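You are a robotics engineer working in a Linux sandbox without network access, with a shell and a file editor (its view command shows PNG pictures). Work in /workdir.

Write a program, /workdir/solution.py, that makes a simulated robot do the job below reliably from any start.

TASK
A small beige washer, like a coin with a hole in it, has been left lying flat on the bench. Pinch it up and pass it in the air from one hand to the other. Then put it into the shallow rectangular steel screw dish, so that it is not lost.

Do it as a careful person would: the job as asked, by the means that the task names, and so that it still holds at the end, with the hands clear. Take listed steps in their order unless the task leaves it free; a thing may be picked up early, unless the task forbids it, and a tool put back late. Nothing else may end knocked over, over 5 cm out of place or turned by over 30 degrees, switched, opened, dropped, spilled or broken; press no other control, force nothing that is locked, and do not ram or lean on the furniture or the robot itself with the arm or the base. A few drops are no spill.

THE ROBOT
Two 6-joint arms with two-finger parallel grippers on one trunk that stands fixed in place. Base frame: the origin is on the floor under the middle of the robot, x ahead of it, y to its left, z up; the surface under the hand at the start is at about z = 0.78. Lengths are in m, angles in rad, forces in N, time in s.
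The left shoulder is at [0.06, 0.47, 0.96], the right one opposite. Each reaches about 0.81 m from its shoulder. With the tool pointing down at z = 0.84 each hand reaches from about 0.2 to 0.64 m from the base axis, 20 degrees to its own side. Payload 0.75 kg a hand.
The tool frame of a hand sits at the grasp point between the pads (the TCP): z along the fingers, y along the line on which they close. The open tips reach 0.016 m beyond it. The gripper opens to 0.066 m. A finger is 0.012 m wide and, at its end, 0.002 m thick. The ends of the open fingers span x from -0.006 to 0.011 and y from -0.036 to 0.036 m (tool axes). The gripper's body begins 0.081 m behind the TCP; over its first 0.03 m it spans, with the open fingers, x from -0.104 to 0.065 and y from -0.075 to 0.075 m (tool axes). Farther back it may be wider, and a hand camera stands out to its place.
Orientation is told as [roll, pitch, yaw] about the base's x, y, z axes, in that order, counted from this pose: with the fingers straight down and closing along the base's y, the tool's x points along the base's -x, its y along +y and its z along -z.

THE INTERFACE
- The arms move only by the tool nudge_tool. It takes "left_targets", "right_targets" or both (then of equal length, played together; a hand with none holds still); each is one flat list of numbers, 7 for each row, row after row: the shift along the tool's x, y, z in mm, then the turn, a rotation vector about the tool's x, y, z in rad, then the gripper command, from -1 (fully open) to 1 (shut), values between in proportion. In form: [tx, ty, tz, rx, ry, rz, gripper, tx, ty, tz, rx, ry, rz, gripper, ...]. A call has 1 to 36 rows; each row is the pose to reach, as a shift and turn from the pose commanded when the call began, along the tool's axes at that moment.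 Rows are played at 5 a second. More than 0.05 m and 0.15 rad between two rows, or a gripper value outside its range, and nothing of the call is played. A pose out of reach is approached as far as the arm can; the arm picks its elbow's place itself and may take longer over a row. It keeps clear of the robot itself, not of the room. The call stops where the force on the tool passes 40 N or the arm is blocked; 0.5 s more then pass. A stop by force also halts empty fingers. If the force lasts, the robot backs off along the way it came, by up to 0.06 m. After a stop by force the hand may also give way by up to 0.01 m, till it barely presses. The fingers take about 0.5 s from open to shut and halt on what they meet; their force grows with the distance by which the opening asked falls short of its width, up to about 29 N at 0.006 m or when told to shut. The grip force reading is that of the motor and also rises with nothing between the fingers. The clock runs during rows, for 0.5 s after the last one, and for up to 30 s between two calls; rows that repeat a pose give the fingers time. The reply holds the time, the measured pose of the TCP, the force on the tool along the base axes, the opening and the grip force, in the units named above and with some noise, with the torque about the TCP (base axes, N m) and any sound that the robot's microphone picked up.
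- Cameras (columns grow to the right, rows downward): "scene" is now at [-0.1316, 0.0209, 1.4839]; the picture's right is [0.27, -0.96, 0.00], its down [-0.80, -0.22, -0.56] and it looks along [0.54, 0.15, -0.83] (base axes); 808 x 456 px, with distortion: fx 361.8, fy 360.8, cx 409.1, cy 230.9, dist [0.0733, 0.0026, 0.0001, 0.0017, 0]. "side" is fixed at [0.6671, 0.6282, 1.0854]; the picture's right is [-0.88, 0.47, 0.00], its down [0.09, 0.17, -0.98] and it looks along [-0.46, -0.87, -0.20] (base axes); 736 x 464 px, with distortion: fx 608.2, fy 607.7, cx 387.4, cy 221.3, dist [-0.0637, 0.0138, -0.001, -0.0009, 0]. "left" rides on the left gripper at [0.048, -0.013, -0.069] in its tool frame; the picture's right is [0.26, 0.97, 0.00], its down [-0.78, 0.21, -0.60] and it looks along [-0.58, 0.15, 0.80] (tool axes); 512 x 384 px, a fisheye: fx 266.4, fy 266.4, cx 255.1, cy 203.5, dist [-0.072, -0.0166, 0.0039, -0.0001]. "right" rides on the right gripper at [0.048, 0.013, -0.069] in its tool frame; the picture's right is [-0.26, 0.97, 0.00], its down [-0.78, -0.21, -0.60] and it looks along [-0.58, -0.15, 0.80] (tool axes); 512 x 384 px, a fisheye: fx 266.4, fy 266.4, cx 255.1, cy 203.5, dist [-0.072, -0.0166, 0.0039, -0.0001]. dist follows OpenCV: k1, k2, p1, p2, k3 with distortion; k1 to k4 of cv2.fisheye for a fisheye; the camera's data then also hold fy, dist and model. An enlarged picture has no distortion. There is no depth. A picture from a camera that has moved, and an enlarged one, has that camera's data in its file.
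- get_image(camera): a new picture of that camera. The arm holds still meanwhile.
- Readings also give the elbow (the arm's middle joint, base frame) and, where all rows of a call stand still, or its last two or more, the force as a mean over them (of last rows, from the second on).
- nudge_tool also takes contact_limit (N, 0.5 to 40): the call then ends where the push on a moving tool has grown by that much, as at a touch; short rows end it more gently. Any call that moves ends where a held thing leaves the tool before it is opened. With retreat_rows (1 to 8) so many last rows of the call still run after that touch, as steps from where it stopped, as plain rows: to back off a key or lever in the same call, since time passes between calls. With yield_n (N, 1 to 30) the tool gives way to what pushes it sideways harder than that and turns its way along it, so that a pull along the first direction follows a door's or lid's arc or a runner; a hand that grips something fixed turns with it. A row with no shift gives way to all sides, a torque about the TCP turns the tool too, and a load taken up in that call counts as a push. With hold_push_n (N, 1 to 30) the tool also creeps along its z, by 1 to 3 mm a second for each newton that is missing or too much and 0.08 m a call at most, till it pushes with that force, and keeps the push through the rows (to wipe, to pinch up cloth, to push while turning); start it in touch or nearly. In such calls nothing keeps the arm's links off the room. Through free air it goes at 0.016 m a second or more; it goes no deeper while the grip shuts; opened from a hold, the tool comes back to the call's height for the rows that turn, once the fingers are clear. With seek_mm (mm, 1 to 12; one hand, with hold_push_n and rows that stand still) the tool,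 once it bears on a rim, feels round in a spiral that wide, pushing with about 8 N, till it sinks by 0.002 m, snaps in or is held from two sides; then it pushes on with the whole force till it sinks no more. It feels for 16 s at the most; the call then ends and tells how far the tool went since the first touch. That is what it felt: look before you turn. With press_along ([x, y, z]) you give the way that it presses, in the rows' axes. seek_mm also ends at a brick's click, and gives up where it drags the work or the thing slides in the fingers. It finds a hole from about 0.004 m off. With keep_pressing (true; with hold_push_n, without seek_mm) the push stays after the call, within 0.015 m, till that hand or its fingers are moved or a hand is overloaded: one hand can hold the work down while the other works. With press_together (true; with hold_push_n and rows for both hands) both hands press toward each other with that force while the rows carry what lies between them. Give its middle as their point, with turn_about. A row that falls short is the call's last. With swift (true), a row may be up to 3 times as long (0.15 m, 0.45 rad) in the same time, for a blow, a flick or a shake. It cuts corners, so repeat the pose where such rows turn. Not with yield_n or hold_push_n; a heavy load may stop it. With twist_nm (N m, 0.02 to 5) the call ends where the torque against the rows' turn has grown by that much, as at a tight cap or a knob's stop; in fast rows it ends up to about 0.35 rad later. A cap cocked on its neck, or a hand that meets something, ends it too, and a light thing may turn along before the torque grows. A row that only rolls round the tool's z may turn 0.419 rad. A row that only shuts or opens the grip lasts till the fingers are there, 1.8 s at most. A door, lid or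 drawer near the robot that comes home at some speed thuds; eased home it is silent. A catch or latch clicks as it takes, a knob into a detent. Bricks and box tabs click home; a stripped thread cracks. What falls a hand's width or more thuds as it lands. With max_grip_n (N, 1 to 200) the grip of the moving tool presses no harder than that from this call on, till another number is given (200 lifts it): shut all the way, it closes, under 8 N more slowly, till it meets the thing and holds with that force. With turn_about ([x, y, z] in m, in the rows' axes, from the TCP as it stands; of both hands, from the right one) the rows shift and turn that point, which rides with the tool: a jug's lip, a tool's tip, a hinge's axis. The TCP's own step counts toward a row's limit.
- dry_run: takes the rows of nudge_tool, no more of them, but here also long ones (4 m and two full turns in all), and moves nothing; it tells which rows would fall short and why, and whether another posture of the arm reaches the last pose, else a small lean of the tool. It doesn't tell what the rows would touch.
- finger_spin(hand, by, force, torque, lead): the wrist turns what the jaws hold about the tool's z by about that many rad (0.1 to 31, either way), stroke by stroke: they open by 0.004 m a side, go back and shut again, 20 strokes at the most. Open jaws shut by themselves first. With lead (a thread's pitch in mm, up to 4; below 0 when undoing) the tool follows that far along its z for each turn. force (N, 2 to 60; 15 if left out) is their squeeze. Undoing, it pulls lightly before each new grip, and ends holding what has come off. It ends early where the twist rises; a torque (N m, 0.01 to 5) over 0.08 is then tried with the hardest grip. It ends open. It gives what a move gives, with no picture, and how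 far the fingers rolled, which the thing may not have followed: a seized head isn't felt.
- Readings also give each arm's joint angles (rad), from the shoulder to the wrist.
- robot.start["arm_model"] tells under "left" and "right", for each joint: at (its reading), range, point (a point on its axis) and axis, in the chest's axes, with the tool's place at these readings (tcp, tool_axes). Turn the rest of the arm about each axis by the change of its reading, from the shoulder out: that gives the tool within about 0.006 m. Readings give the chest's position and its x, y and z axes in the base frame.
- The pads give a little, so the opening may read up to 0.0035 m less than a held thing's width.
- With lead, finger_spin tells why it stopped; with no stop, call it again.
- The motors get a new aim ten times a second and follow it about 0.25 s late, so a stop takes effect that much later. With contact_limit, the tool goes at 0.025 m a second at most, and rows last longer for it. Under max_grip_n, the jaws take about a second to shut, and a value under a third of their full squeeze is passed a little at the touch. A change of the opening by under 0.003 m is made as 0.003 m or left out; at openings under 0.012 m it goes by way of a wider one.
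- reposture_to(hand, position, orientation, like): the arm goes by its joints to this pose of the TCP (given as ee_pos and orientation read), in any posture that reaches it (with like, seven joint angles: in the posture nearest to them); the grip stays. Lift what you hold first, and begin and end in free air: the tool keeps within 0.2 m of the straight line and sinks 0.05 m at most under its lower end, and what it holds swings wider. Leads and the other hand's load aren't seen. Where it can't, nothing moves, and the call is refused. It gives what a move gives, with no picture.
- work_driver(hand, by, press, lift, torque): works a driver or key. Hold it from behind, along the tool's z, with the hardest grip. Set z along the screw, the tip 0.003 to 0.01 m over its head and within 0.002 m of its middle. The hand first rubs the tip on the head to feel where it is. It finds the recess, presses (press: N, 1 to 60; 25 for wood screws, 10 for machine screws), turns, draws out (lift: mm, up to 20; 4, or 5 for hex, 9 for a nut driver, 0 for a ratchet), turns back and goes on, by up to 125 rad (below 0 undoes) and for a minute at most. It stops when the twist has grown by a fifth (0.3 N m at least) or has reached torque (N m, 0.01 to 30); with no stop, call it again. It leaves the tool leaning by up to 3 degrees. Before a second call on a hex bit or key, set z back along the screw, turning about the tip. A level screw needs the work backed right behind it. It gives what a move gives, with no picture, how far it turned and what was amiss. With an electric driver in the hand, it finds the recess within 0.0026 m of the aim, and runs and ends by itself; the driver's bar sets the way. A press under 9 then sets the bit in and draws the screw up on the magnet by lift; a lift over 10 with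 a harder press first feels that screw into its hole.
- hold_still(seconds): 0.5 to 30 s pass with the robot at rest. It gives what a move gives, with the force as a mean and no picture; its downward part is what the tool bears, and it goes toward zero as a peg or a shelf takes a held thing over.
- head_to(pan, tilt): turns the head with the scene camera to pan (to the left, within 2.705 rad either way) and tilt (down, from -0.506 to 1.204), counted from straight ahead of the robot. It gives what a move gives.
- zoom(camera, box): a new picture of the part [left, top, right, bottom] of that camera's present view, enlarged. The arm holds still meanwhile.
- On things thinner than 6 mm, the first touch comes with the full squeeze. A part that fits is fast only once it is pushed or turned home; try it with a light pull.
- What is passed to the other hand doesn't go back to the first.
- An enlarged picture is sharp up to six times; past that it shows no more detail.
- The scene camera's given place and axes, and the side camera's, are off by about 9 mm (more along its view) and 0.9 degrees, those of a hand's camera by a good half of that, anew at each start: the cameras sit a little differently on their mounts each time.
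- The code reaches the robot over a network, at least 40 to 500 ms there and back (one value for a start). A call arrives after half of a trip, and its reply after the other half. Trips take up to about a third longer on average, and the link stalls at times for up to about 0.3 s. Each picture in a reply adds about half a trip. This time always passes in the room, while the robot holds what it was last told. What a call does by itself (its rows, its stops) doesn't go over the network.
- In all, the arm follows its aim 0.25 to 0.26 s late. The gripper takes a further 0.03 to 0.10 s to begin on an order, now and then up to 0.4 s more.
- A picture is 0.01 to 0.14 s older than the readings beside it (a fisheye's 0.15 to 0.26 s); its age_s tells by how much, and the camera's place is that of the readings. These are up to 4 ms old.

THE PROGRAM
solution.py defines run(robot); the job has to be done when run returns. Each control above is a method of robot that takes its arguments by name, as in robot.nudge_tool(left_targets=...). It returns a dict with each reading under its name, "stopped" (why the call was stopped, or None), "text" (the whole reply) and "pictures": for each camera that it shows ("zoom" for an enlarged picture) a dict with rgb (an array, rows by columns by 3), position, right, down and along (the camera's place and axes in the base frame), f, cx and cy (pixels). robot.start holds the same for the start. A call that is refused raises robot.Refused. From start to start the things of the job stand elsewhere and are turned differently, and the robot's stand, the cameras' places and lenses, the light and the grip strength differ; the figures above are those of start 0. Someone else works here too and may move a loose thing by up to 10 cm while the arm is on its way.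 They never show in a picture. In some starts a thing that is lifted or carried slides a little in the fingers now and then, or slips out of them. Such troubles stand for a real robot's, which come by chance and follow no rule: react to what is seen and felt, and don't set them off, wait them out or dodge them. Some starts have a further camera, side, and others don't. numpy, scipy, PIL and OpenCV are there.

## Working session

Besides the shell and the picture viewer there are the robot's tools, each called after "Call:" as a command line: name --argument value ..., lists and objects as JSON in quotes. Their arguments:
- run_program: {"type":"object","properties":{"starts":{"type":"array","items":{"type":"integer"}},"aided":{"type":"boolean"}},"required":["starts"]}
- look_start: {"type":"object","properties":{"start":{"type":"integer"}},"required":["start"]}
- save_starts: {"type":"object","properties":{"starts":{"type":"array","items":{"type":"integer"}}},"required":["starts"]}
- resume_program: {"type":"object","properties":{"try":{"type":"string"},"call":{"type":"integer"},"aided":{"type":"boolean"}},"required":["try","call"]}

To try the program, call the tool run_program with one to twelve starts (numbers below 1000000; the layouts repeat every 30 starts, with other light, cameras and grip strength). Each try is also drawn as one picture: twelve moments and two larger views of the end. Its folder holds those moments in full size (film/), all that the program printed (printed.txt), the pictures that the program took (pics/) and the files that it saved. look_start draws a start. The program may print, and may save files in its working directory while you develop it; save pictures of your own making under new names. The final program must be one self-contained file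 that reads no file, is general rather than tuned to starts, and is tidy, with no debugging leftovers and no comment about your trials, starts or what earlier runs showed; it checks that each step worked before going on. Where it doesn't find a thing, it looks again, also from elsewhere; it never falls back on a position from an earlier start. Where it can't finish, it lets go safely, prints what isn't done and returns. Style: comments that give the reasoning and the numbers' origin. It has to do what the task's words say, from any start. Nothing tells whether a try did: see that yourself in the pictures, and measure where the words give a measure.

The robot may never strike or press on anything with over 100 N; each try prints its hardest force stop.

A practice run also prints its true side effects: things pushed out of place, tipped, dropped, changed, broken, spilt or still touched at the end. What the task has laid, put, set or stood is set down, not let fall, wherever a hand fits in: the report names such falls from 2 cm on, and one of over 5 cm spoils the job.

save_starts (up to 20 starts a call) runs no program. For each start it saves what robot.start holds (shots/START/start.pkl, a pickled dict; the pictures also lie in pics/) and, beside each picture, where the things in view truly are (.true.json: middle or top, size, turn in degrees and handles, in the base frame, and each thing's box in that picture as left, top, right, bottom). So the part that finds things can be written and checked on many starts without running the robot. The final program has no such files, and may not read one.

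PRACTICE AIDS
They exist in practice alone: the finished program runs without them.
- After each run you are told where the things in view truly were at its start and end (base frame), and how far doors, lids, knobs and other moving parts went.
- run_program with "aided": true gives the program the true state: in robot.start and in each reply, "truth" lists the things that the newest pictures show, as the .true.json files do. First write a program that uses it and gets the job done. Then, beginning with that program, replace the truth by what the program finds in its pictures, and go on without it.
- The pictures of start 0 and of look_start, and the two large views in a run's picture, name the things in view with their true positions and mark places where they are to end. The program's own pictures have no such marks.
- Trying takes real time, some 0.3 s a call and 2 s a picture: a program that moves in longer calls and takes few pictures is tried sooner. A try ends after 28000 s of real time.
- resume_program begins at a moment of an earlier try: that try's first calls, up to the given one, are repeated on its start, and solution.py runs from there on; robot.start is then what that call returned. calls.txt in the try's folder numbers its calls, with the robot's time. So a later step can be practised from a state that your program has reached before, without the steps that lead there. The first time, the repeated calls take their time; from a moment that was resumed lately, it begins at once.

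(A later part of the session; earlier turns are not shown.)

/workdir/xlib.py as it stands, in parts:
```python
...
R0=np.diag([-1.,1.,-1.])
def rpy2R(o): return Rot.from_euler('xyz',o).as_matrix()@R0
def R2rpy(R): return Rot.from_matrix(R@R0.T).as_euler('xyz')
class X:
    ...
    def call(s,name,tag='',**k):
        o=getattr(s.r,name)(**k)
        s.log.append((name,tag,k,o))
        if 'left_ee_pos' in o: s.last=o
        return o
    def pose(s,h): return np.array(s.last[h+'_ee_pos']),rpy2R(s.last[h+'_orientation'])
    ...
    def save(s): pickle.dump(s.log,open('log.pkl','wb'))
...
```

View /workdir/v/a.png

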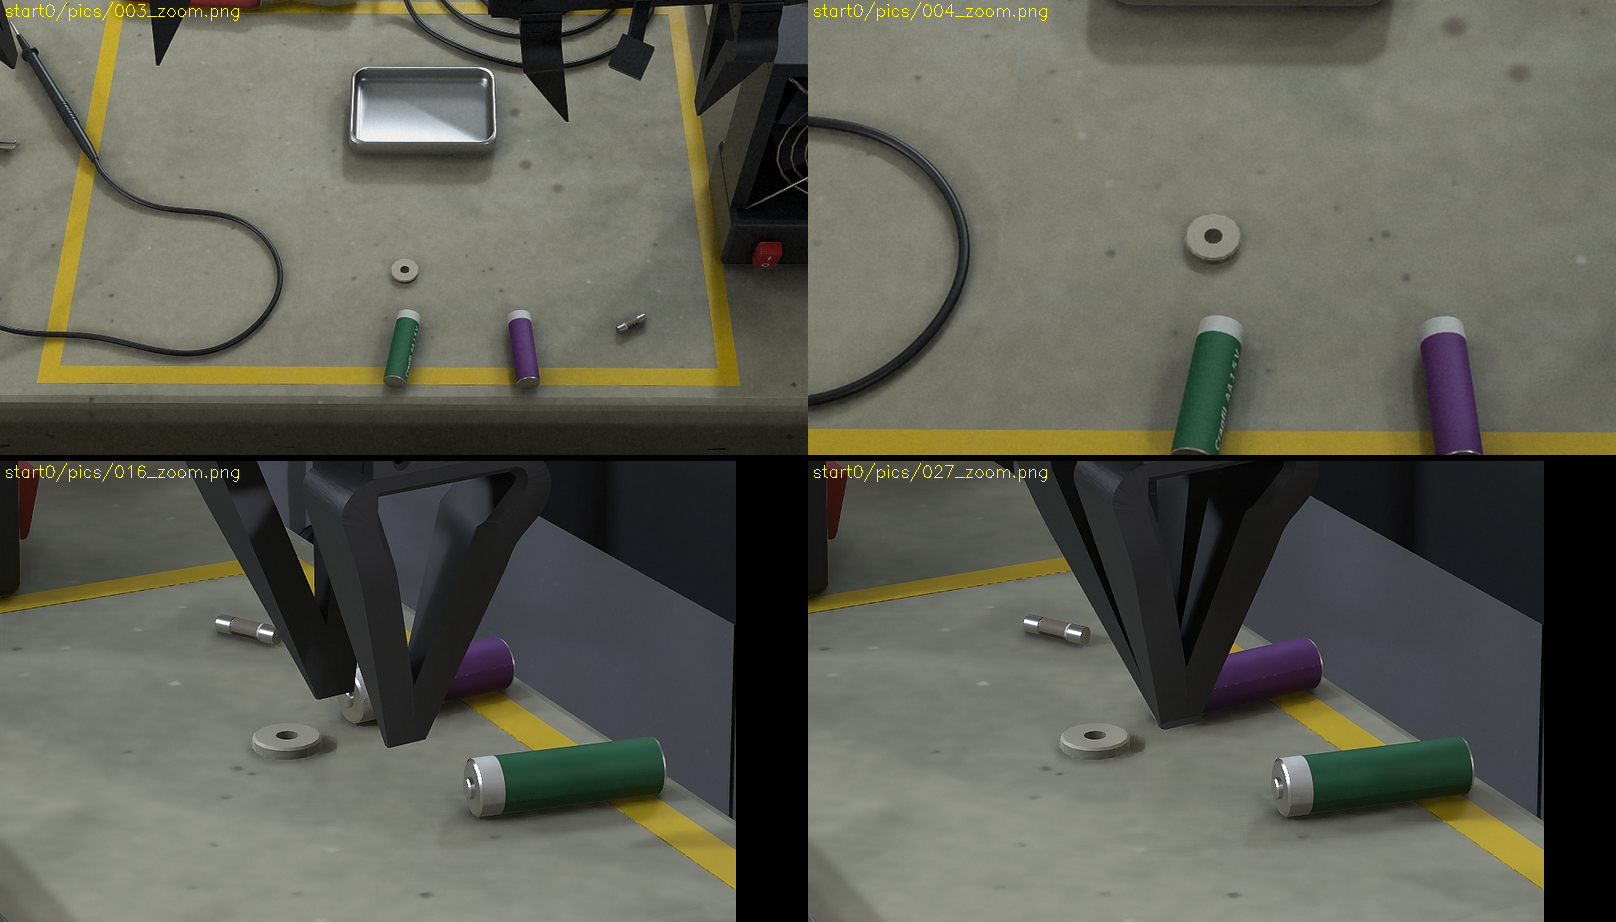

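View /workdir/v/b.png

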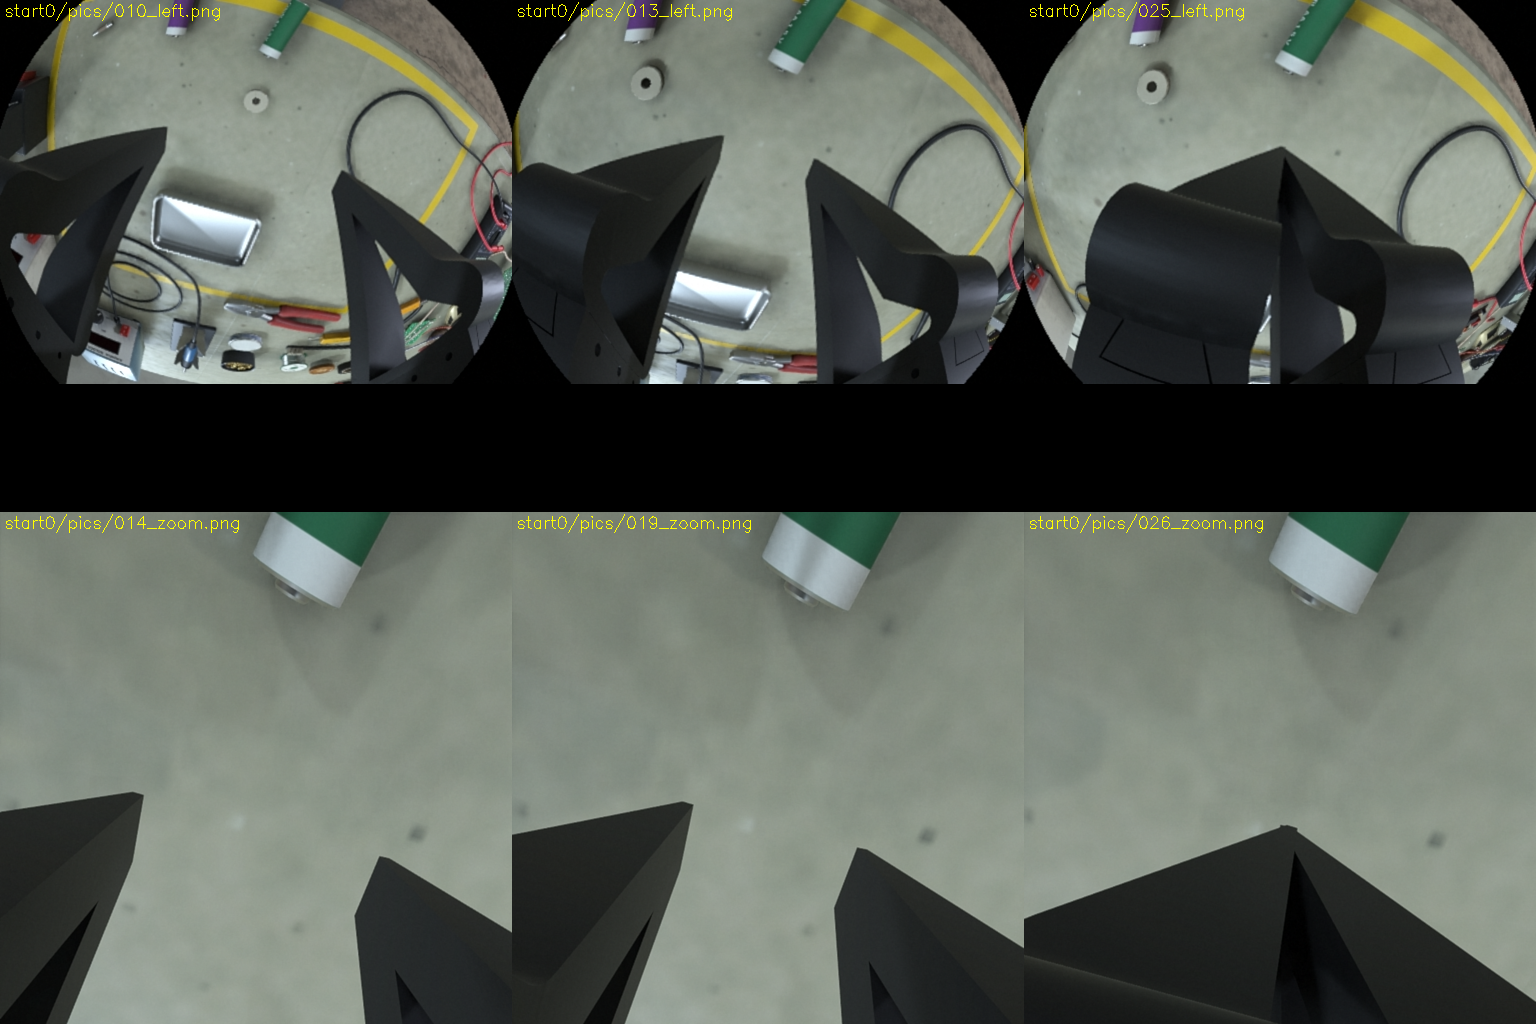

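```bash
cd /workdir; cat > kin.py <<'E'
class Kin:
    def __init__(s,start,h):
        m=start['arm_model'][h]; idx=[0,1,3,4,5,6]; s.idx=idx
        s.at=np.array(m['at'])[idx]; s.rng=np.array(m['range'])[idx]
        C=np.array(start['chest axes']).T; c=np.array(start['chest position'])
        s.pt=np.array(m['point'])[idx]@C.T+c; ax=np.array(m['axis'])[idx]@C.T; s.ax=ax/np.linalg.norm(ax,axis=1)[:,None]
        s.tcp=C@np.array(m['tcp'])+c; s.R=Rot.from_matrix(C@np.array(m['tool_axes']).T).as_matrix()
    def fk(s,q,jac=False):
        R=np.eye(3); t=np.zeros(3); A=[];P=[]
        for a,p,d in zip(s.ax,s.pt,q-s.at):
            A.append(R@a); P.append(R@p+t)
            Q=cv2.Rodrigues(a*d)[0]; t=t+R@(p-Q@p); R=R@Q
        p=R@s.tcp+t; Rt=R@s.R
        if not jac: return p,Rt
        A=np.array(A);P=np.array(P)
        return p,Rt,np.vstack([np.cross(A,p-P).T,A.T]),P
    def ik(s,p,R,q):
        q=np.array(q,float)
        for i in range(40):
            p1,R1,J,_=s.fk(q,True); e=np.r_[p-p1,Rot.from_matrix(R@R1.T).as_rotvec()]
            if np.abs(e).max()<1e-7: break
            d=np.linalg.solve(J.T@J+1e-6*np.eye(6),J.T@e); q=q+d*min(1,0.3/np.abs(d).max())
        return q,np.abs(e).max()
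E
cat > a1.py <<'E'
exec(open('xlib.py').read()); exec(open('kin.py').read())
import sys
np.set_printoptions(linewidth=220,suppress=True,precision=1)
st=pickle.load(open('shots/0/start.pkl','rb')); log=pickle.load(open('runs/003_start0/log.pkl','rb'))
h='left'; K=Kin(st,h)
pc=np.array(st[h+'_ee_pos']); Rc=rpy2R(st[h+'_orientation'])
for name,tag,k,o in log:
    if name!='nudge_tool' or h+'_targets' not in k: continue
    r=np.array(k[h+'_targets']).reshape(-1,7)[-1]
    pc=pc+Rc@r[:3]/1000; Rc=Rc@Rot.from_rotvec(r[3:6]).as_matrix()
    qr=np.array(o[h+'_joint angles'])[K.idx]
    p=np.array(o[h+'_ee_pos']);R=rpy2R(o[h+'_orientation'])
    q,_=K.ik(p,R,qr); qc,_=K.ik(pc,Rc,qr)
    J=K.fk(q,True)[2]; tau=J.T@np.r_[o[h+'_wrist_force'],o[h+'_torque']]
    print(r[:3], 'q-qr',(q-qr)*1000,'q',((q-[.99,.9,.8,0,1.4,.99])*1000),'qc-q',(qc-q)*1000,'tau',np.array2string(tau,precision=2))
E
python3 a1.py
```

```text
[ -43.8 -148.1  140. ] q-qr [-0.1  1.4 -3.  -1.5  1.7  0.5] q [   0.9 -139.6  117.    -1.5   67.7    0.5] qc-q [  1.3   2.    8.3   1.1 -12.   -0.8] tau [-0.62  2.76  6.53 -0.1   4.81 -0.02]
[ 0.3 -1.   3.1] q-qr [ 0.1 -1.3  4.6 -1.  -3.5 -0.4] q [   1.1 -137.3  117.6   -1.    60.5    0.6] qc-q [  1.8   1.7  14.7   2.8 -17.   -0.5] tau [-0.36  0.51  3.46 -0.25  3.36 -0.03]
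[0.8 0.1 1.7] q-qr [ 0.3 -1.2  1.4 -0.1  1.5 -0.3] q [   1.3 -135.2  121.4   -0.1   51.5    0.7] qc-q [  2.2  -0.8  17.3   3.7 -12.9  -0.3] tau [-0.27 -2.47 -2.28 -0.23 -0.72 -0.05]
[ 1.2  1.1 69.4] q-qr [ 0.  -0.3  2.2 -0.8 -1.7  1.1] q [   3.   -80.3  247.2    1.2 -136.7    2.1] qc-q [ 1.2 10.6  4.5  3.4  0.2 -1.8] tau [ 0.14 -3.42 -2.46 -0.08 -0.42 -0.06]
[-0.2  1.3  2.4] q-qr [-0.5 -0.7  1.7  0.2 -0.9  0.2] q [   2.5  -69.7  246.7    2.2 -131.9    1.2] qc-q [ 0.3  8.6 -3.2  1.8  6.5 -2.2] tau [-0.14  1.08  3.99 -0.04  2.9  -0.01]
[0. 0. 0.] q-qr [ 0.1 -1.7  1.9 -0.9  0.6  1.1] q [   3.1  -68.7  245.9    1.1 -130.4    2.1] qc-q [-0.3  7.6 -2.4  3.   5.  -3.2] tau [-0.76  0.92  4.07 -0.18  3.05  0.  ]
[0. 0. 0.] q-qr [ 0.1 -0.1 -0.2  0.3 -0.9 -1.2] q [   3.1  -66.1  243.8    2.3 -128.9   -0.2] qc-q [-0.3  5.1 -0.3  1.8  3.5 -0.8] tau [ 0.09  0.9   4.04  0.1   3.15 -0.01]
[0. 0. 0.] q-qr [ 0.2  0.8  1.  -0.3  1.4 -1. ] q [   3.2  -63.2  241.     1.7 -124.6    0. ] qc-q [-0.4  2.1  2.5  2.3 -0.7 -1.1] tau [0.25 1.39 4.76 0.27 3.47 0.05]
[1. 0. 0.] q-qr [ 0.3 -0.9  0.4 -0.3  1.7 -0.9] q [   3.3  -62.9  240.4    1.7 -124.3    0.1] qc-q [ 1.  -0.5  7.5  2.4 -3.1  0.3] tau [-0.35 -0.26  1.67 -0.05  1.6   0.01]
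[1. 0. 0.] q-qr [ 0.4 -1.   0.9 -0.3 -0.8 -0.7] q [   3.4  -63.   240.9    1.7 -124.8    0.3] qc-q [ 2.4 -2.7 11.3  2.4 -4.8  1.7] tau [-0.3  -0.23  1.55 -0.03  1.48 -0.03]
[1. 0. 0.] q-qr [-0.6 -1.7  3.  -0.3 -2.1  0.3] q [   4.4  -63.7  243.     1.7 -126.1    1.3] qc-q [ 2.9 -4.2 13.4  2.4 -5.4  2.2] tau [-0.43 -0.88 -0.5  -0.06 -0.06 -0.01]
[2. 0. 0.] q-qr [ 0.   0.5 -1.5  0.5  1.5 -2.4] q [   8.   -61.5  245.5    2.5 -124.5    4.6] qc-q [  2.4 -10.8  19.4   1.8 -11.1   1.9] tau [ 0.01 -3.21 -4.08  0.06 -1.98 -0.01]
[2. 0. 0.] q-qr [ 0.2 -0.1 -1.  -0.1  0.9  0.9] q [  12.2  -62.1  262.     1.9 -130.1   10.9] qc-q [  1.3 -14.6  11.3   2.4  -9.5  -1.3] tau [-0.59 -2.11 -4.42 -0.13 -2.76  0.01]
[-1.  0.  0.] q-qr [ 0.3  0.2 -1.6 -0.1  1.3  1. ] q [  12.3  -61.8  261.4    1.9 -129.7   11. ] qc-q [ -0.3 -12.7   7.8   2.3  -7.8  -2.9] tau [ 0.08  1.06  1.18  0.13  0.53 -0.  ]
[-1.  0.  0.] q-qr [ 0.3 -1.5  1.   0.2 -1.8  0.9] q [  12.3  -63.5  264.     2.2 -132.8   10.9] qc-q [-1.9 -8.8  0.9  2.  -2.7 -4.4] tau [0.38 1.95 3.58 0.23 2.12 0.01]
[-1.  0.  0.] q-qr [ 0.4 -1.5  2.2 -0.7 -1.6  1.3] q [  12.4  -63.5  263.2    1.3 -132.6   11.3] qc-q [-3.5 -6.6 -2.5  2.9 -1.  -6.3] tau [-0.04  2.49  3.79  0.14  2.09  0.06]
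[-2.  0.  0.] q-qr [-0.  -1.7  3.1 -1.5 -1.7  1.1] q [  10.   -63.7  250.1    0.5 -125.7    9.1] qc-q [-4.1 -1.9  2.1  3.6 -3.8 -7.1] tau [0.32 2.52 5.58 0.23 3.63 0.05]
[-2.  0.  0.] q-qr [ 0.  -2.3  4.8 -0.1 -3.7 -1.2] q [   7.   -64.3  248.8    1.9 -127.7    5.8] qc-q [-4.2  3.2 -5.3  2.2  2.3 -6.9] tau [0.66 2.45 5.99 0.33 4.08 0.09]
[-4.  0.  0.] q-qr [ 0.3  0.3  0.4 -0.3  0.4  0.2] q [   1.3  -56.7  226.4    1.7 -116.6    0.2] qc-q [-4.6  4.9 -0.6  2.2 -0.4 -7.2] tau [0.18 2.42 6.76 0.2  4.81 0.07]
[4. 0. 0.] q-qr [-1.   0.6  0.6 -0.3  0.  -1.1] q [   2.   -56.4  226.6    1.7 -117.    -1.1] qc-q [ 0.8 -4.6 16.9  2.4 -8.4  0.1] tau [-0.71 -2.3  -1.72 -0.16 -0.35 -0.02]
[0. 1. 0.] q-qr [-0.6 -0.4  1.3 -1.7  0.8 -0.4] q [   2.4  -57.4  238.3    0.3 -120.2   -0.4] qc-q [-0.6 -7.2 11.9  3.7 -8.3 -1.7] tau [-0.49 -2.21 -3.87 -0.07 -2.27  0.01]
[0. 1. 0.] q-qr [-1.1 -0.5  1.1  0.1  0.1 -1.4] q [   1.9  -57.5  245.1    2.1 -125.9   -1.4] qc-q [ -1.1 -10.5  11.6   2.   -5.8  -1.6] tau [-0.1  -2.5  -3.8   0.   -2.04 -0.  ]
[0. 1. 0.] q-qr [-0.7  0.6 -1.2 -1.1  2.1 -0.7] q [   2.3  -56.4  243.8    0.9 -123.9   -0.7] qc-q [ -2.5 -15.1  19.5   3.1 -10.8  -3.4] tau [-0.36 -2.11 -3.55 -0.06 -2.02  0.02]
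[0. 2. 0.] q-qr [ 0.5 -1.8  3.5 -0.1 -3.5  0.1] q [   1.5  -58.8  266.5    1.9 -136.5    0.1] qc-q [ -3.7 -19.4   9.6   2.1  -4.4  -6.2] tau [-0.08 -2.3  -4.89  0.06 -3.06  0.07]
[0. 2. 0.] q-qr [-0.4  0.1  0.5 -1.9 -0.2  0.7] q [  -0.4  -56.9  270.5    0.1 -136.2   -1.3] qc-q [ -3.9 -28.   18.4   3.8 -10.7  -6.8] tau [ 0.55 -1.76 -5.31  0.3  -3.68  0.06]
[ 0. -1.  0.] q-qr [-0.6 -0.6 -0.2 -1.9 -0.8  0.5] q [  -0.6  -57.6  271.8    0.1 -136.8   -1.5] qc-q [ -2.7 -24.   10.8   3.9  -7.1  -5.6] tau [ 0.37 -1.78 -5.09  0.27 -3.53  0.06]
[ 0. -1.  0.] q-qr [-0.7 -0.5 -0.7 -1.9 -0.4  0.3] q [  -0.7  -57.5  271.3    0.1 -136.4   -1.7] qc-q [ -1.5 -20.7   4.9   3.9  -4.5  -4.4] tau [ 0.15  0.93 -0.5   0.14 -0.89  0.03]
[ 0. -1.  0.] q-qr [-1.2  0.4  0.6 -0.7 -2.4 -0.5] q [  -1.2  -58.6  272.6    1.3 -138.4   -2.5] qc-q [ -0.  -16.2  -2.9   2.8   0.5  -2.6] tau [-0.26  1.64  1.12 -0.04  0.1   0.03]
[ 0. -2.  0.] q-qr [-0.8  0.9  0.6 -1.6  0.1  0.3] q [  -0.8  -58.1  258.6    0.4 -128.9   -1.7] qc-q [ 1.6 -9.9 -1.8  3.7 -2.8 -1.3] tau [-0.6   2.91  4.99 -0.16  2.88 -0.02]
[ 0. -2.  0.] q-qr [-0.9  1.4 -0.2 -0.3  0.8 -1.1] q [   0.1  -57.6  244.8    1.7 -123.2   -3.1] qc-q [ 2.6 -3.4 -1.3  2.3 -2.2  2.1] tau [-0.87  2.64  5.41 -0.28  3.43  0.  ]
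[ 0. -4.  0.] q-qr [-0.2  0.1  0.8 -2.  -2.8  1.1] q [   2.8  -53.9  216.8   -0.  -110.8    1.1] qc-q [ 4.   7.  -0.4  4.1 -1.6  1.8] tau [-0.17  2.59  6.68 -0.04  4.69  0.  ]
[0. 4. 0.] q-qr [-0.3  0.   0.9 -0.2 -1.4  0.1] q [   2.7  -54.   233.9   -0.2 -118.4    0.1] qc-q [ 0.1 -7.1  9.6  4.3 -7.  -1.1] tau [ 0.12 -2.82 -3.99  0.07 -2.06 -0.01]
[0. 0. 1.] q-qr [-0.9  0.6  0.5  1.5 -0.4 -1. ] q [   2.1  -53.4  233.5    1.5 -117.4   -1. ] qc-q [  0.7  -6.4  11.1   2.6 -10.3  -0. ] tau [-0.   -2.61 -3.6   0.   -1.82 -0.04]
[0. 0. 1.] q-qr [-0.2 -0.2  2.3 -0.2 -0.6  0.1] q [   2.8  -54.2  235.3   -0.2 -119.6    0.1] qc-q [  0.   -4.3  10.3   4.3 -10.4  -1.2] tau [-0.05 -0.99 -1.12  0.   -0.34 -0.05]
[0. 0. 1.] q-qr [-0.3  0.5 -0.7  0.3  0.9 -0.1] q [   2.7  -53.5  234.3    0.3 -120.1   -0.1] qc-q [  0.1  -3.7  12.3   3.7 -12.2  -1. ] tau [-0.06 -1.3  -1.15 -0.01 -0.22 -0.  ]
[0. 0. 2.] q-qr [-0.5 -0.3  2.   1.7 -1.8 -0.6] q [   2.5  -54.3  237.     1.7 -125.8   -0.6] qc-q [  0.3  -0.2  11.6   2.3 -11.1  -0.4] tau [-0.29 -0.81  0.07 -0.06  0.65 -0.02]
[0. 0. 2.] q-qr [ 0.1 -0.3  2.9 -0.  -2.5  0.5] q [   3.1  -54.3  237.9   -0.  -131.5    0.5] qc-q [ -0.3   2.4  12.6   4.1 -10.   -1.6] tau [-0.18 -3.13 -2.47 -0.05 -0.56 -0.  ]
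[ 0.  0. -1.] q-qr [-0.  -1.4  0.9  0.6 -0.7  0.1] q [   3.   -53.4  237.9    0.6 -129.7    0.1] qc-q [-0.1  0.1 11.6  3.5 -9.6 -1.2] tau [-0.59 -2.64 -3.03 -0.14 -1.28 -0.02]
[ 0.  0. -1.] q-qr [ 0.3 -1.4  2.1  0.6 -1.8  0.4] q [   3.3  -53.4  239.1    0.6 -130.8    0.4] qc-q [-0.4 -1.2  9.5  3.5 -6.2 -1.5] tau [-0.05  0.05  2.12  0.03  1.72  0.  ]
[ 0.  0. -1.] q-qr [ 0.3 -1.4  2.1  0.6 -1.8  0.4] q [   3.3  -53.4  239.1    0.6 -130.8    0.4] qc-q [-0.4 -2.5  8.5  3.5 -3.9 -1.5] tau [-0.16  0.45  2.17 -0.05  1.58 -0.01]
[ 0.  0. -2.] q-qr [ 0.6 -1.4  0.9  0.6 -0.1  1.8] q [   3.6  -53.4  237.9    0.6 -126.1    1.8] qc-q [-0.8 -5.1  7.7  3.4 -4.  -2.8] tau [0.13 0.45 1.1  0.12 0.58 0.02]
[ 0.  0. -2.] q-qr [ 0.7 -0.3 -0.8  0.4  0.8  1.9] q [   3.7  -52.3  236.2    0.4 -123.2    1.9] qc-q [-0.9 -8.8  7.3  3.7 -2.1 -2.9] tau [ 0.3  -0.1  -0.1   0.12 -0.27 -0.02]
[ 0.  0. -4.] q-qr [-0.   0.5  0.3  1.6  0.1 -0.3] q [   3.   -51.5  235.3    1.6 -113.9   -0.3] qc-q [ -0.2 -14.6   3.9   2.5  -2.1  -0.7] tau [0.22 2.28 3.2  0.11 1.62 0.02]
[0. 0. 4.] q-qr [ 0.1 -1.3  3.6  0.4 -4.   0.3] q [   3.1  -53.3  238.6    0.4 -121.     0.3] qc-q [-0.3 -7.8  4.9  3.7 -4.4 -1.3] tau [-0.34 -1.05 -1.77 -0.08 -0.89 -0.  ]
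```

```bash
cd /workdir; cat >> xlib.py <<'E'
class JX(X):
    """tracks the commanded pose"""
    def __init__(s,robot):
        X.__init__(s,robot)
        s.K={h:Kin(robot.start,h) for h in('left','right')}
        s.cmd={h:s.K[h].fk(s.K[h].at) for h in s.K}; s.qc={h:s.K[h].at.copy() for h in s.K}
    def q(s,h):
        K=s.K[h]; qr=np.array(s.last[h+'_joint angles'])[K.idx]; p,R=s.pose(h); q=qr.copy()
        for i in range(2):
            p1,R1,J,_=K.fk(q,True)
            A=np.vstack([J[:3]/1e-4,J[3:]/1.5e-3,np.eye(6)/8e-4]); b=np.r_[(p-p1)/1e-4,Rot.from_matrix(R@R1.T).as_rotvec()/1.5e-3,(qr-q)/8e-4]
            q=q+np.linalg.lstsq(A,b,rcond=None)[0]
        return q
    def play(s,h,poses,tag='',**k):
        p0,Rc=s.cmd[h]
        rows=[[*(Rc.T@(p-p0)*1000),*Rot.from_matrix(Rc.T@R).as_rotvec(),s.grip[h]] for p,R in poses]
        o=s.call('nudge_tool',tag,**{h+'_targets':[float(v) for r in rows for v in r]},**k)
        s.cmd[h]=poses[-1]
        for p,R in poses: s.qc[h]=s.K[h].ik(p,R,s.qc[h])[0]
        return o
    def line(s,h,p,R,step=0.03,astep=0.12,hold=0,n=None,**k):
        p0,Rc=s.cmd[h]; w=Rot.from_matrix(Rc.T@R).as_rotvec(); p=np.array(p,float)
        n=n or int(max(1,np.ceil(np.linalg.norm(p-p0)/step),np.ceil(np.linalg.norm(w)/astep)))
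        return s.play(h,[(p0+(p-p0)*min(1,(i+1)/n),Rc@Rot.from_rotvec(w*min(1,(i+1)/n)).as_matrix()) for i in range(n+hold)],**k)
    def jmove(s,h,q,n=1,hold=0,**k):
        q0=s.qc[h]
        return s.play(h,[s.K[h].fk(q0+(q-q0)*min(1,(i+1)/n)) for i in range(n+hold)],**k)
E
cat > e2.py <<'E'
def run(robot):
    x=JX(robot); h='left'; rec=[]
    def note(tag): rec.append((tag,x.qc[h].copy(),x.q(h),np.array(x.last[h+'_joint angles'])[x.K[h].idx],x.last[h+'_wrist_force'],x.last[h+'_torque'],x.last['clock'],x.last['stopped']))
    try:
        x.line('right',[0.3,-0.25,1.08],R0)
        x.line(h,[0.35,0.08,0.88],R0); note('go')
        q0=x.qc[h].copy()
        for j in range(6):
            for d in list(range(4,33,4))+list(range(28,-41,-4))+list(range(-36,1,4)):
                q=q0.copy(); q[j]+=d/1000
                x.jmove(h,q); note(f'sw{j}')
        for j in range(3):
            for n in (1,4,10):
                for d in (60,0,-60,0):
                    q=q0.copy(); q[j]+=d/1000
                    x.jmove(h,q,n=n); note(f'big{j}_{n}')
            x.call('hold_still',seconds=3); note('hold')
            x.call('hold_still',seconds=10); note('hold')
        p,R=x.K[h].fk(q0)
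        o=x.call('reposture_to',hand=h,position=list(map(float,p)),orientation=list(map(float,R2rpy(R)))); note('repo'); print(o['text'])
        o=x.call('dry_run',left_targets=[0,0,10,0,0,0,-1]); print(o)
    finally:
        x.save(); pickle.dump(rec,open('rec.pkl','wb'))
E
cat kin.py xlib.py e2.py > solution.py
```

```text
(no output)
```

Call:
run_program --starts '[0,1]' --aided true

```text
start 0: the program ran to its end; ended at 277 s after 262 calls; force stops 0; side effects: none; picture: runs/004_start0/film.png
truly, at the start (base frame, m): washer middle [0.36, 0.011, 0.781], turned 112.0 degrees; screw dish top [0.49, 0.0, 0.783], turned -90.0 degrees; fan rotor middle [0.397, -0.26, 0.885], turned to -0.0 degrees (shut 0.0, open 360.0); scorched fuse middle [0.321, -0.13, 0.783], turned -60.0 degrees; battery middle [0.3, -0.062, 0.787], turned 5.0 degrees; fume fan switch middle [0.359, -0.215, 0.802], turned to -12.0 degrees (shut -12.0, open 12.0); fume fan middle [0.4, -0.26, 0.867], turned -90.0 degrees; battery middle [0.3, 0.012, 0.787], turned -10.0 degrees; black test lead middle [0.349, 0.189, 0.789]; screw dish middle [0.49, 0.0, 0.787], turned -90.0 degrees; red test lead middle [0.317, 0.319, 0.793]; bench power supply switch middle [0.564, -0.224, 0.814], turned to -12.0 degrees (shut -12.0, open 12.0); black meter plug middle [0.338, 0.358, 0.812], turned -84.0 degrees; red meter plug middle [0.351, 0.359, 0.812], turned -84.0 degrees; fume fan plug middle [0.44, -0.403, 0.88], turned 180.0 degrees; voltage dial middle [0.556, -0.278, 0.813], turned to 0.0 degrees (shut 0.0, open 270.0)
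truly, at the end (base frame, m): washer middle [0.36, 0.011, 0.781], turned 112.0 degrees; screw dish top [0.49, 0.0, 0.783], turned -90.0 degrees; battery middle [0.3, 0.012, 0.787], turned -10.0 degrees; black test lead middle [0.349, 0.189, 0.789]; battery middle [0.3, -0.062, 0.787], turned 5.0 degrees; screw dish middle [0.49, 0.0, 0.787], turned -90.0 degrees; fan rotor middle [0.397, -0.26, 0.885], turned to -0.0 degrees (shut 0.0, open 360.0); scorched fuse middle [0.321, -0.13, 0.783], turned -60.0 degrees; black test probe middle [0.511, 0.26, 0.785], turned -148.0 degrees; red test lead middle [0.317, 0.319, 0.793]; fork terminal middle [0.46, 0.292, 0.785], turned -90.0 degrees; fume fan middle [0.4, -0.26, 0.867], turned -90.0 degrees; pliers middle [0.607, 0.135, 0.788], turned -98.0 degrees; fume fan plug middle [0.44, -0.403, 0.88], turned 180.0 degrees; black meter plug middle [0.338, 0.358, 0.812], turned -84.0 degrees; red meter plug middle [0.351, 0.359, 0.812], turned -84.0 degrees
truly, parts that move: fan rotor turns from 0 (shut) to 360 (open) degrees: -0 at the start, -0 to -0 on the way, -0 at the end; fume fan switch turns from -12 (shut) to 12 (open) degrees: -12 at the start, -12 to -12 on the way, -12 at the end; bench power supply switch turns from -12 (shut) to 12 (open) degrees: -12 at the start, -12 to -12 on the way, -12 at the end; voltage dial turns from 0 (shut) to 270 (open) degrees: 0 at the start, 0 to 0 on the way, 0 at the end; multimeter dial turns from 0 (shut) to 324 (open) degrees: 0 at the start, 0 to 0 on the way, 0 at the end
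, 1.0]]
head pan, tilt: [0.271, 0.976]
{'stopped': None, 'text': 'every row is in reach', 'every row is in reach': '', 'truth': [{'name': 'washer', 'centre': [0.36, 0.011, 0.781], 'size': [0.018, 0.018, 0.003], 'yaw': 112.0, 'tilt': 0, 'foot_top_z': [0.78, 0.783]}, {'name': 'screw dish', 'top': [0.49, 0.0, 0.783], 'size': [0.084, 0.056], 'yaw': -90.0}, {'name': 'battery', 'centre': [0.3, 0.012, 0.787], 'size': [0.05, 0.014, 0.014], 'yaw': -10.0, 'tilt': 15, 'foot_top_z': [0.778, 0.795]}, {'name': 'black test lead', 'centre': [0.349, 0.189, 0.789], 'corners': [[0.448, 0.22, 0.784], [0.339, 0.349, 0.82], [0.304, 0.119, 0.782], [0.377, 0.096, 0.782]], 'top_z': 0.821}, {'name': 'battery', 'centre': [0.3, -0.062, 0.787], 'size': [0.05, 0.014, 0.014], 'yaw': 5.0, 'tilt': 15, 'foot_top_z': [0.778, 0.795]}, {'name': 'screw dish', 'centre': [0.49, 0.0, 0.787], 'size': [0.1, 0.07, 0.014], 'yaw': -90.0, 'tilt': 0, 'foot_top_z': [0.78, 0.794]}, {'name': 'fan rotor', 'centre': [0.397, -0.26, 0.885], 'moves': 'turns', 'axis': [1.0, 0.0, 0.0], 'pivot': [0.397, -0.26, 0.885], 'now': -0.0, 'shut_open': [0.0, 360.0]}, {'name': 'scorched fuse', 'centre': [0.321, -0.13, 0.783], 'size': [0.02, 0.005, 0.005], 'yaw': -60.0, 'tilt': 15, 'foot_top_z': [0.779, 0.786]}, {'name': 'black test probe', 'centre': [0.511, 0.26, 0.785], 'size': [0.15, 0.012, 0.012], 'yaw': -148.0, 'tilt': 2, 'foot_top_z': [0.777, 0.793]}, {'name': 'red test lead', 'centre': [0.317, 0.319, 0.793], 'corners': [[0.389, 0.362, 0.825], [0.259, 0.368, 0.781], [0.271, 0.294, 0.782], [0.355, 0.282, 0.786]], 'top_z': 0.829}, {'name': 'fork terminal', 'centre': [0.46, 0.292, 0.785], 'size': [0.032, 0.008, 0.01], 'yaw': -90.0, 'tilt': 0, 'foot_top_z': [0.78, 0.79]}, {'name': 'fume fan', 'centre': [0.4, -0.26, 0.867], 'size': [0.14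, 0.07, 0.175], 'yaw': -90.0, 'tilt': 0, 'foot_top_z': [0.78, 0.955]}, {'name': 'pliers', 'centre': [0.607, 0.135, 0.788], 'size': [0.173, 0.04, 0.016], 'yaw': -98.0, 'tilt': 1, 'foot_top_z': [0.778, 0.797], 'handles': [[0.621, 0.174, 0.787]]}, {'name': 'fume fan plug', 'centre': [0.44, -0.403, 0.88], 'size': [0.036, 0.04, 0.043], 'yaw': 180.0, 'tilt': 90, 'foot_top_z': [0.86, 0.9]}, {'name': 'black meter plug', 'centre': [0.338, 0.358, 0.812], 'size': [0.018, 0.008, 0.026], 'yaw': -84.0, 'tilt': 0, 'foot_top_z': [0.799, 0.825]}, {'name': 'red meter plug', 'centre': [0.351, 0.359, 0.812], 'size': [0.018, 0.008, 0.026], 'yaw': -84.0, 'tilt': 0, 'foot_top_z': [0.799, 0.825]}], 'pictures': {}}

start 1: the program ran to its end; ended at 301 s after 262 calls; force stops 0; side effects: none; picture: runs/004_start1/film.png
truly, at the start (base frame, m): washer middle [0.385, -0.109, 0.781], turned -84.0 degrees; screw dish top [0.49, 0.0, 0.783], turned -90.0 degrees; fan rotor middle [0.397, -0.26, 0.885], turned to -0.0 degrees (shut 0.0, open 360.0); black test lead middle [0.349, 0.189, 0.789]; battery middle [0.3, 0.012, 0.787], turned -10.0 degrees; fume fan middle [0.4, -0.26, 0.867], turned -90.0 degrees; fume fan switch middle [0.359, -0.215, 0.802], turned to -12.0 degrees (shut -12.0, open 12.0); battery middle [0.3, -0.062, 0.787], turned 5.0 degrees; red test lead middle [0.317, 0.319, 0.793]; screw dish middle [0.49, 0.0, 0.787], turned -90.0 degrees; scorched fuse middle [0.321, -0.13, 0.783], turned -60.0 degrees; black meter plug middle [0.338, 0.358, 0.812], turned -84.0 degrees; red meter plug middle [0.351, 0.359, 0.812], turned -84.0 degrees; black test probe middle [0.511, 0.26, 0.785], turned -148.0 degrees; fork terminal middle [0.46, 0.292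, 0.785], turned -90.0 degrees; fume fan plug middle [0.44, -0.403, 0.88], turned 180.0 degrees
truly, at the end (base frame, m): washer middle [0.385, -0.109, 0.781], turned -84.0 degrees; screw dish top [0.49, 0.0, 0.783], turned -90.0 degrees; battery middle [0.3, 0.012, 0.787], turned -10.0 degrees; black test lead middle [0.349, 0.189, 0.789]; battery middle [0.3, -0.062, 0.787], turned 5.0 degrees; screw dish middle [0.49, 0.0, 0.787], turned -90.0 degrees; fan rotor middle [0.397, -0.26, 0.885], turned to -0.0 degrees (shut 0.0, open 360.0); scorched fuse middle [0.321, -0.13, 0.783], turned -60.0 degrees; black test probe middle [0.511, 0.26, 0.785], turned -148.0 degrees; red test lead middle [0.317, 0.319, 0.793]; fork terminal middle [0.46, 0.292, 0.785], turned -90.0 degrees; fume fan middle [0.4, -0.26, 0.867], turned -90.0 degrees; pliers middle [0.607, 0.135, 0.788], turned -98.0 degrees; fume fan plug middle [0.44, -0.403, 0.88], turned 180.0 degrees; black meter plug middle [0.338, 0.358, 0.812], turned -84.0 degrees; red meter plug middle [0.351, 0.359, 0.812], turned -84.0 degrees
truly, parts that move: fan rotor turns from 0 (shut) to 360 (open) degrees: -0 at the start, -0 to -0 on the way, -0 at the end; fume fan switch turns from -12 (shut) to 12 (open) degrees: -12 at the start, -12 to -12 on the way, -12 at the end
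 1.0]]
head pan, tilt: [0.25, 0.827]
{'stopped': None, 'text': 'every row is in reach', 'every row is in reach': '', 'truth': [{'name': 'washer', 'centre': [0.385, -0.109, 0.781], 'size': [0.018, 0.018, 0.003], 'yaw': -84.0, 'tilt': 0, 'foot_top_z': [0.78, 0.783]}, {'name': 'screw dish', 'top': [0.49, 0.0, 0.783], 'size': [0.084, 0.056], 'yaw': -90.0}, {'name': 'battery', 'centre': [0.3, 0.012, 0.787], 'size': [0.05, 0.014, 0.014], 'yaw': -10.0, 'tilt': 15, 'foot_top_z': [0.778, 0.795]}, {'name': 'black test lead', 'centre': [0.349, 0.189, 0.789], 'corners': [[0.448, 0.22, 0.784], [0.339, 0.349, 0.82], [0.304, 0.119, 0.782], [0.377, 0.096, 0.782]], 'top_z': 0.821}, {'name': 'battery', 'centre': [0.3, -0.062, 0.787], 'size': [0.05, 0.014, 0.014], 'yaw': 5.0, 'tilt': 15, 'foot_top_z': [0.778, 0.795]}, {'name': 'screw dish', 'centre': [0.49, 0.0, 0.787], 'size': [0.1, 0.07, 0.014], 'yaw': -90.0, 'tilt': 0, 'foot_top_z': [0.78, 0.794]}, {'name': 'fan rotor', 'centre': [0.397, -0.26, 0.885], 'moves': 'turns', 'axis': [1.0, 0.0, 0.0], 'pivot': [0.397, -0.26, 0.885], 'now': -0.0, 'shut_open': [0.0, 360.0]}, {'name': 'scorched fuse', 'centre': [0.321, -0.13, 0.783], 'size': [0.02, 0.005, 0.005], 'yaw': -60.0, 'tilt': 15, 'foot_top_z': [0.779, 0.786]}, {'name': 'black test probe', 'centre': [0.511, 0.26, 0.785], 'size': [0.15, 0.012, 0.012], 'yaw': -148.0, 'tilt': 2, 'foot_top_z': [0.777, 0.793]}, {'name': 'red test lead', 'centre': [0.317, 0.319, 0.793], 'corners': [[0.389, 0.362, 0.825], [0.259, 0.368, 0.781], [0.271, 0.294, 0.782], [0.355, 0.282, 0.786]], 'top_z': 0.829}, {'name': 'fork terminal', 'centre': [0.46, 0.292, 0.785], 'size': [0.032, 0.008, 0.01], 'yaw': -90.0, 'tilt': 0, 'foot_top_z': [0.78, 0.79]}, {'name': 'fume fan', 'centre': [0.4, -0.26, 0.867], 'size': [0.14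, 0.07, 0.175], 'yaw': -90.0, 'tilt': 0, 'foot_top_z': [0.78, 0.955]}, {'name': 'pliers', 'centre': [0.607, 0.135, 0.788], 'size': [0.173, 0.04, 0.016], 'yaw': -98.0, 'tilt': 1, 'foot_top_z': [0.778, 0.797], 'handles': [[0.621, 0.174, 0.787]]}, {'name': 'fume fan plug', 'centre': [0.44, -0.403, 0.88], 'size': [0.036, 0.04, 0.043], 'yaw': 180.0, 'tilt': 90, 'foot_top_z': [0.86, 0.9]}, {'name': 'black meter plug', 'centre': [0.338, 0.358, 0.812], 'size': [0.018, 0.008, 0.026], 'yaw': -84.0, 'tilt': 0, 'foot_top_z': [0.799, 0.825]}, {'name': 'red meter plug', 'centre': [0.351, 0.359, 0.812], 'size': [0.018, 0.008, 0.026], 'yaw': -84.0, 'tilt': 0, 'foot_top_z': [0.799, 0.825]}], 'pictures': {}}
```

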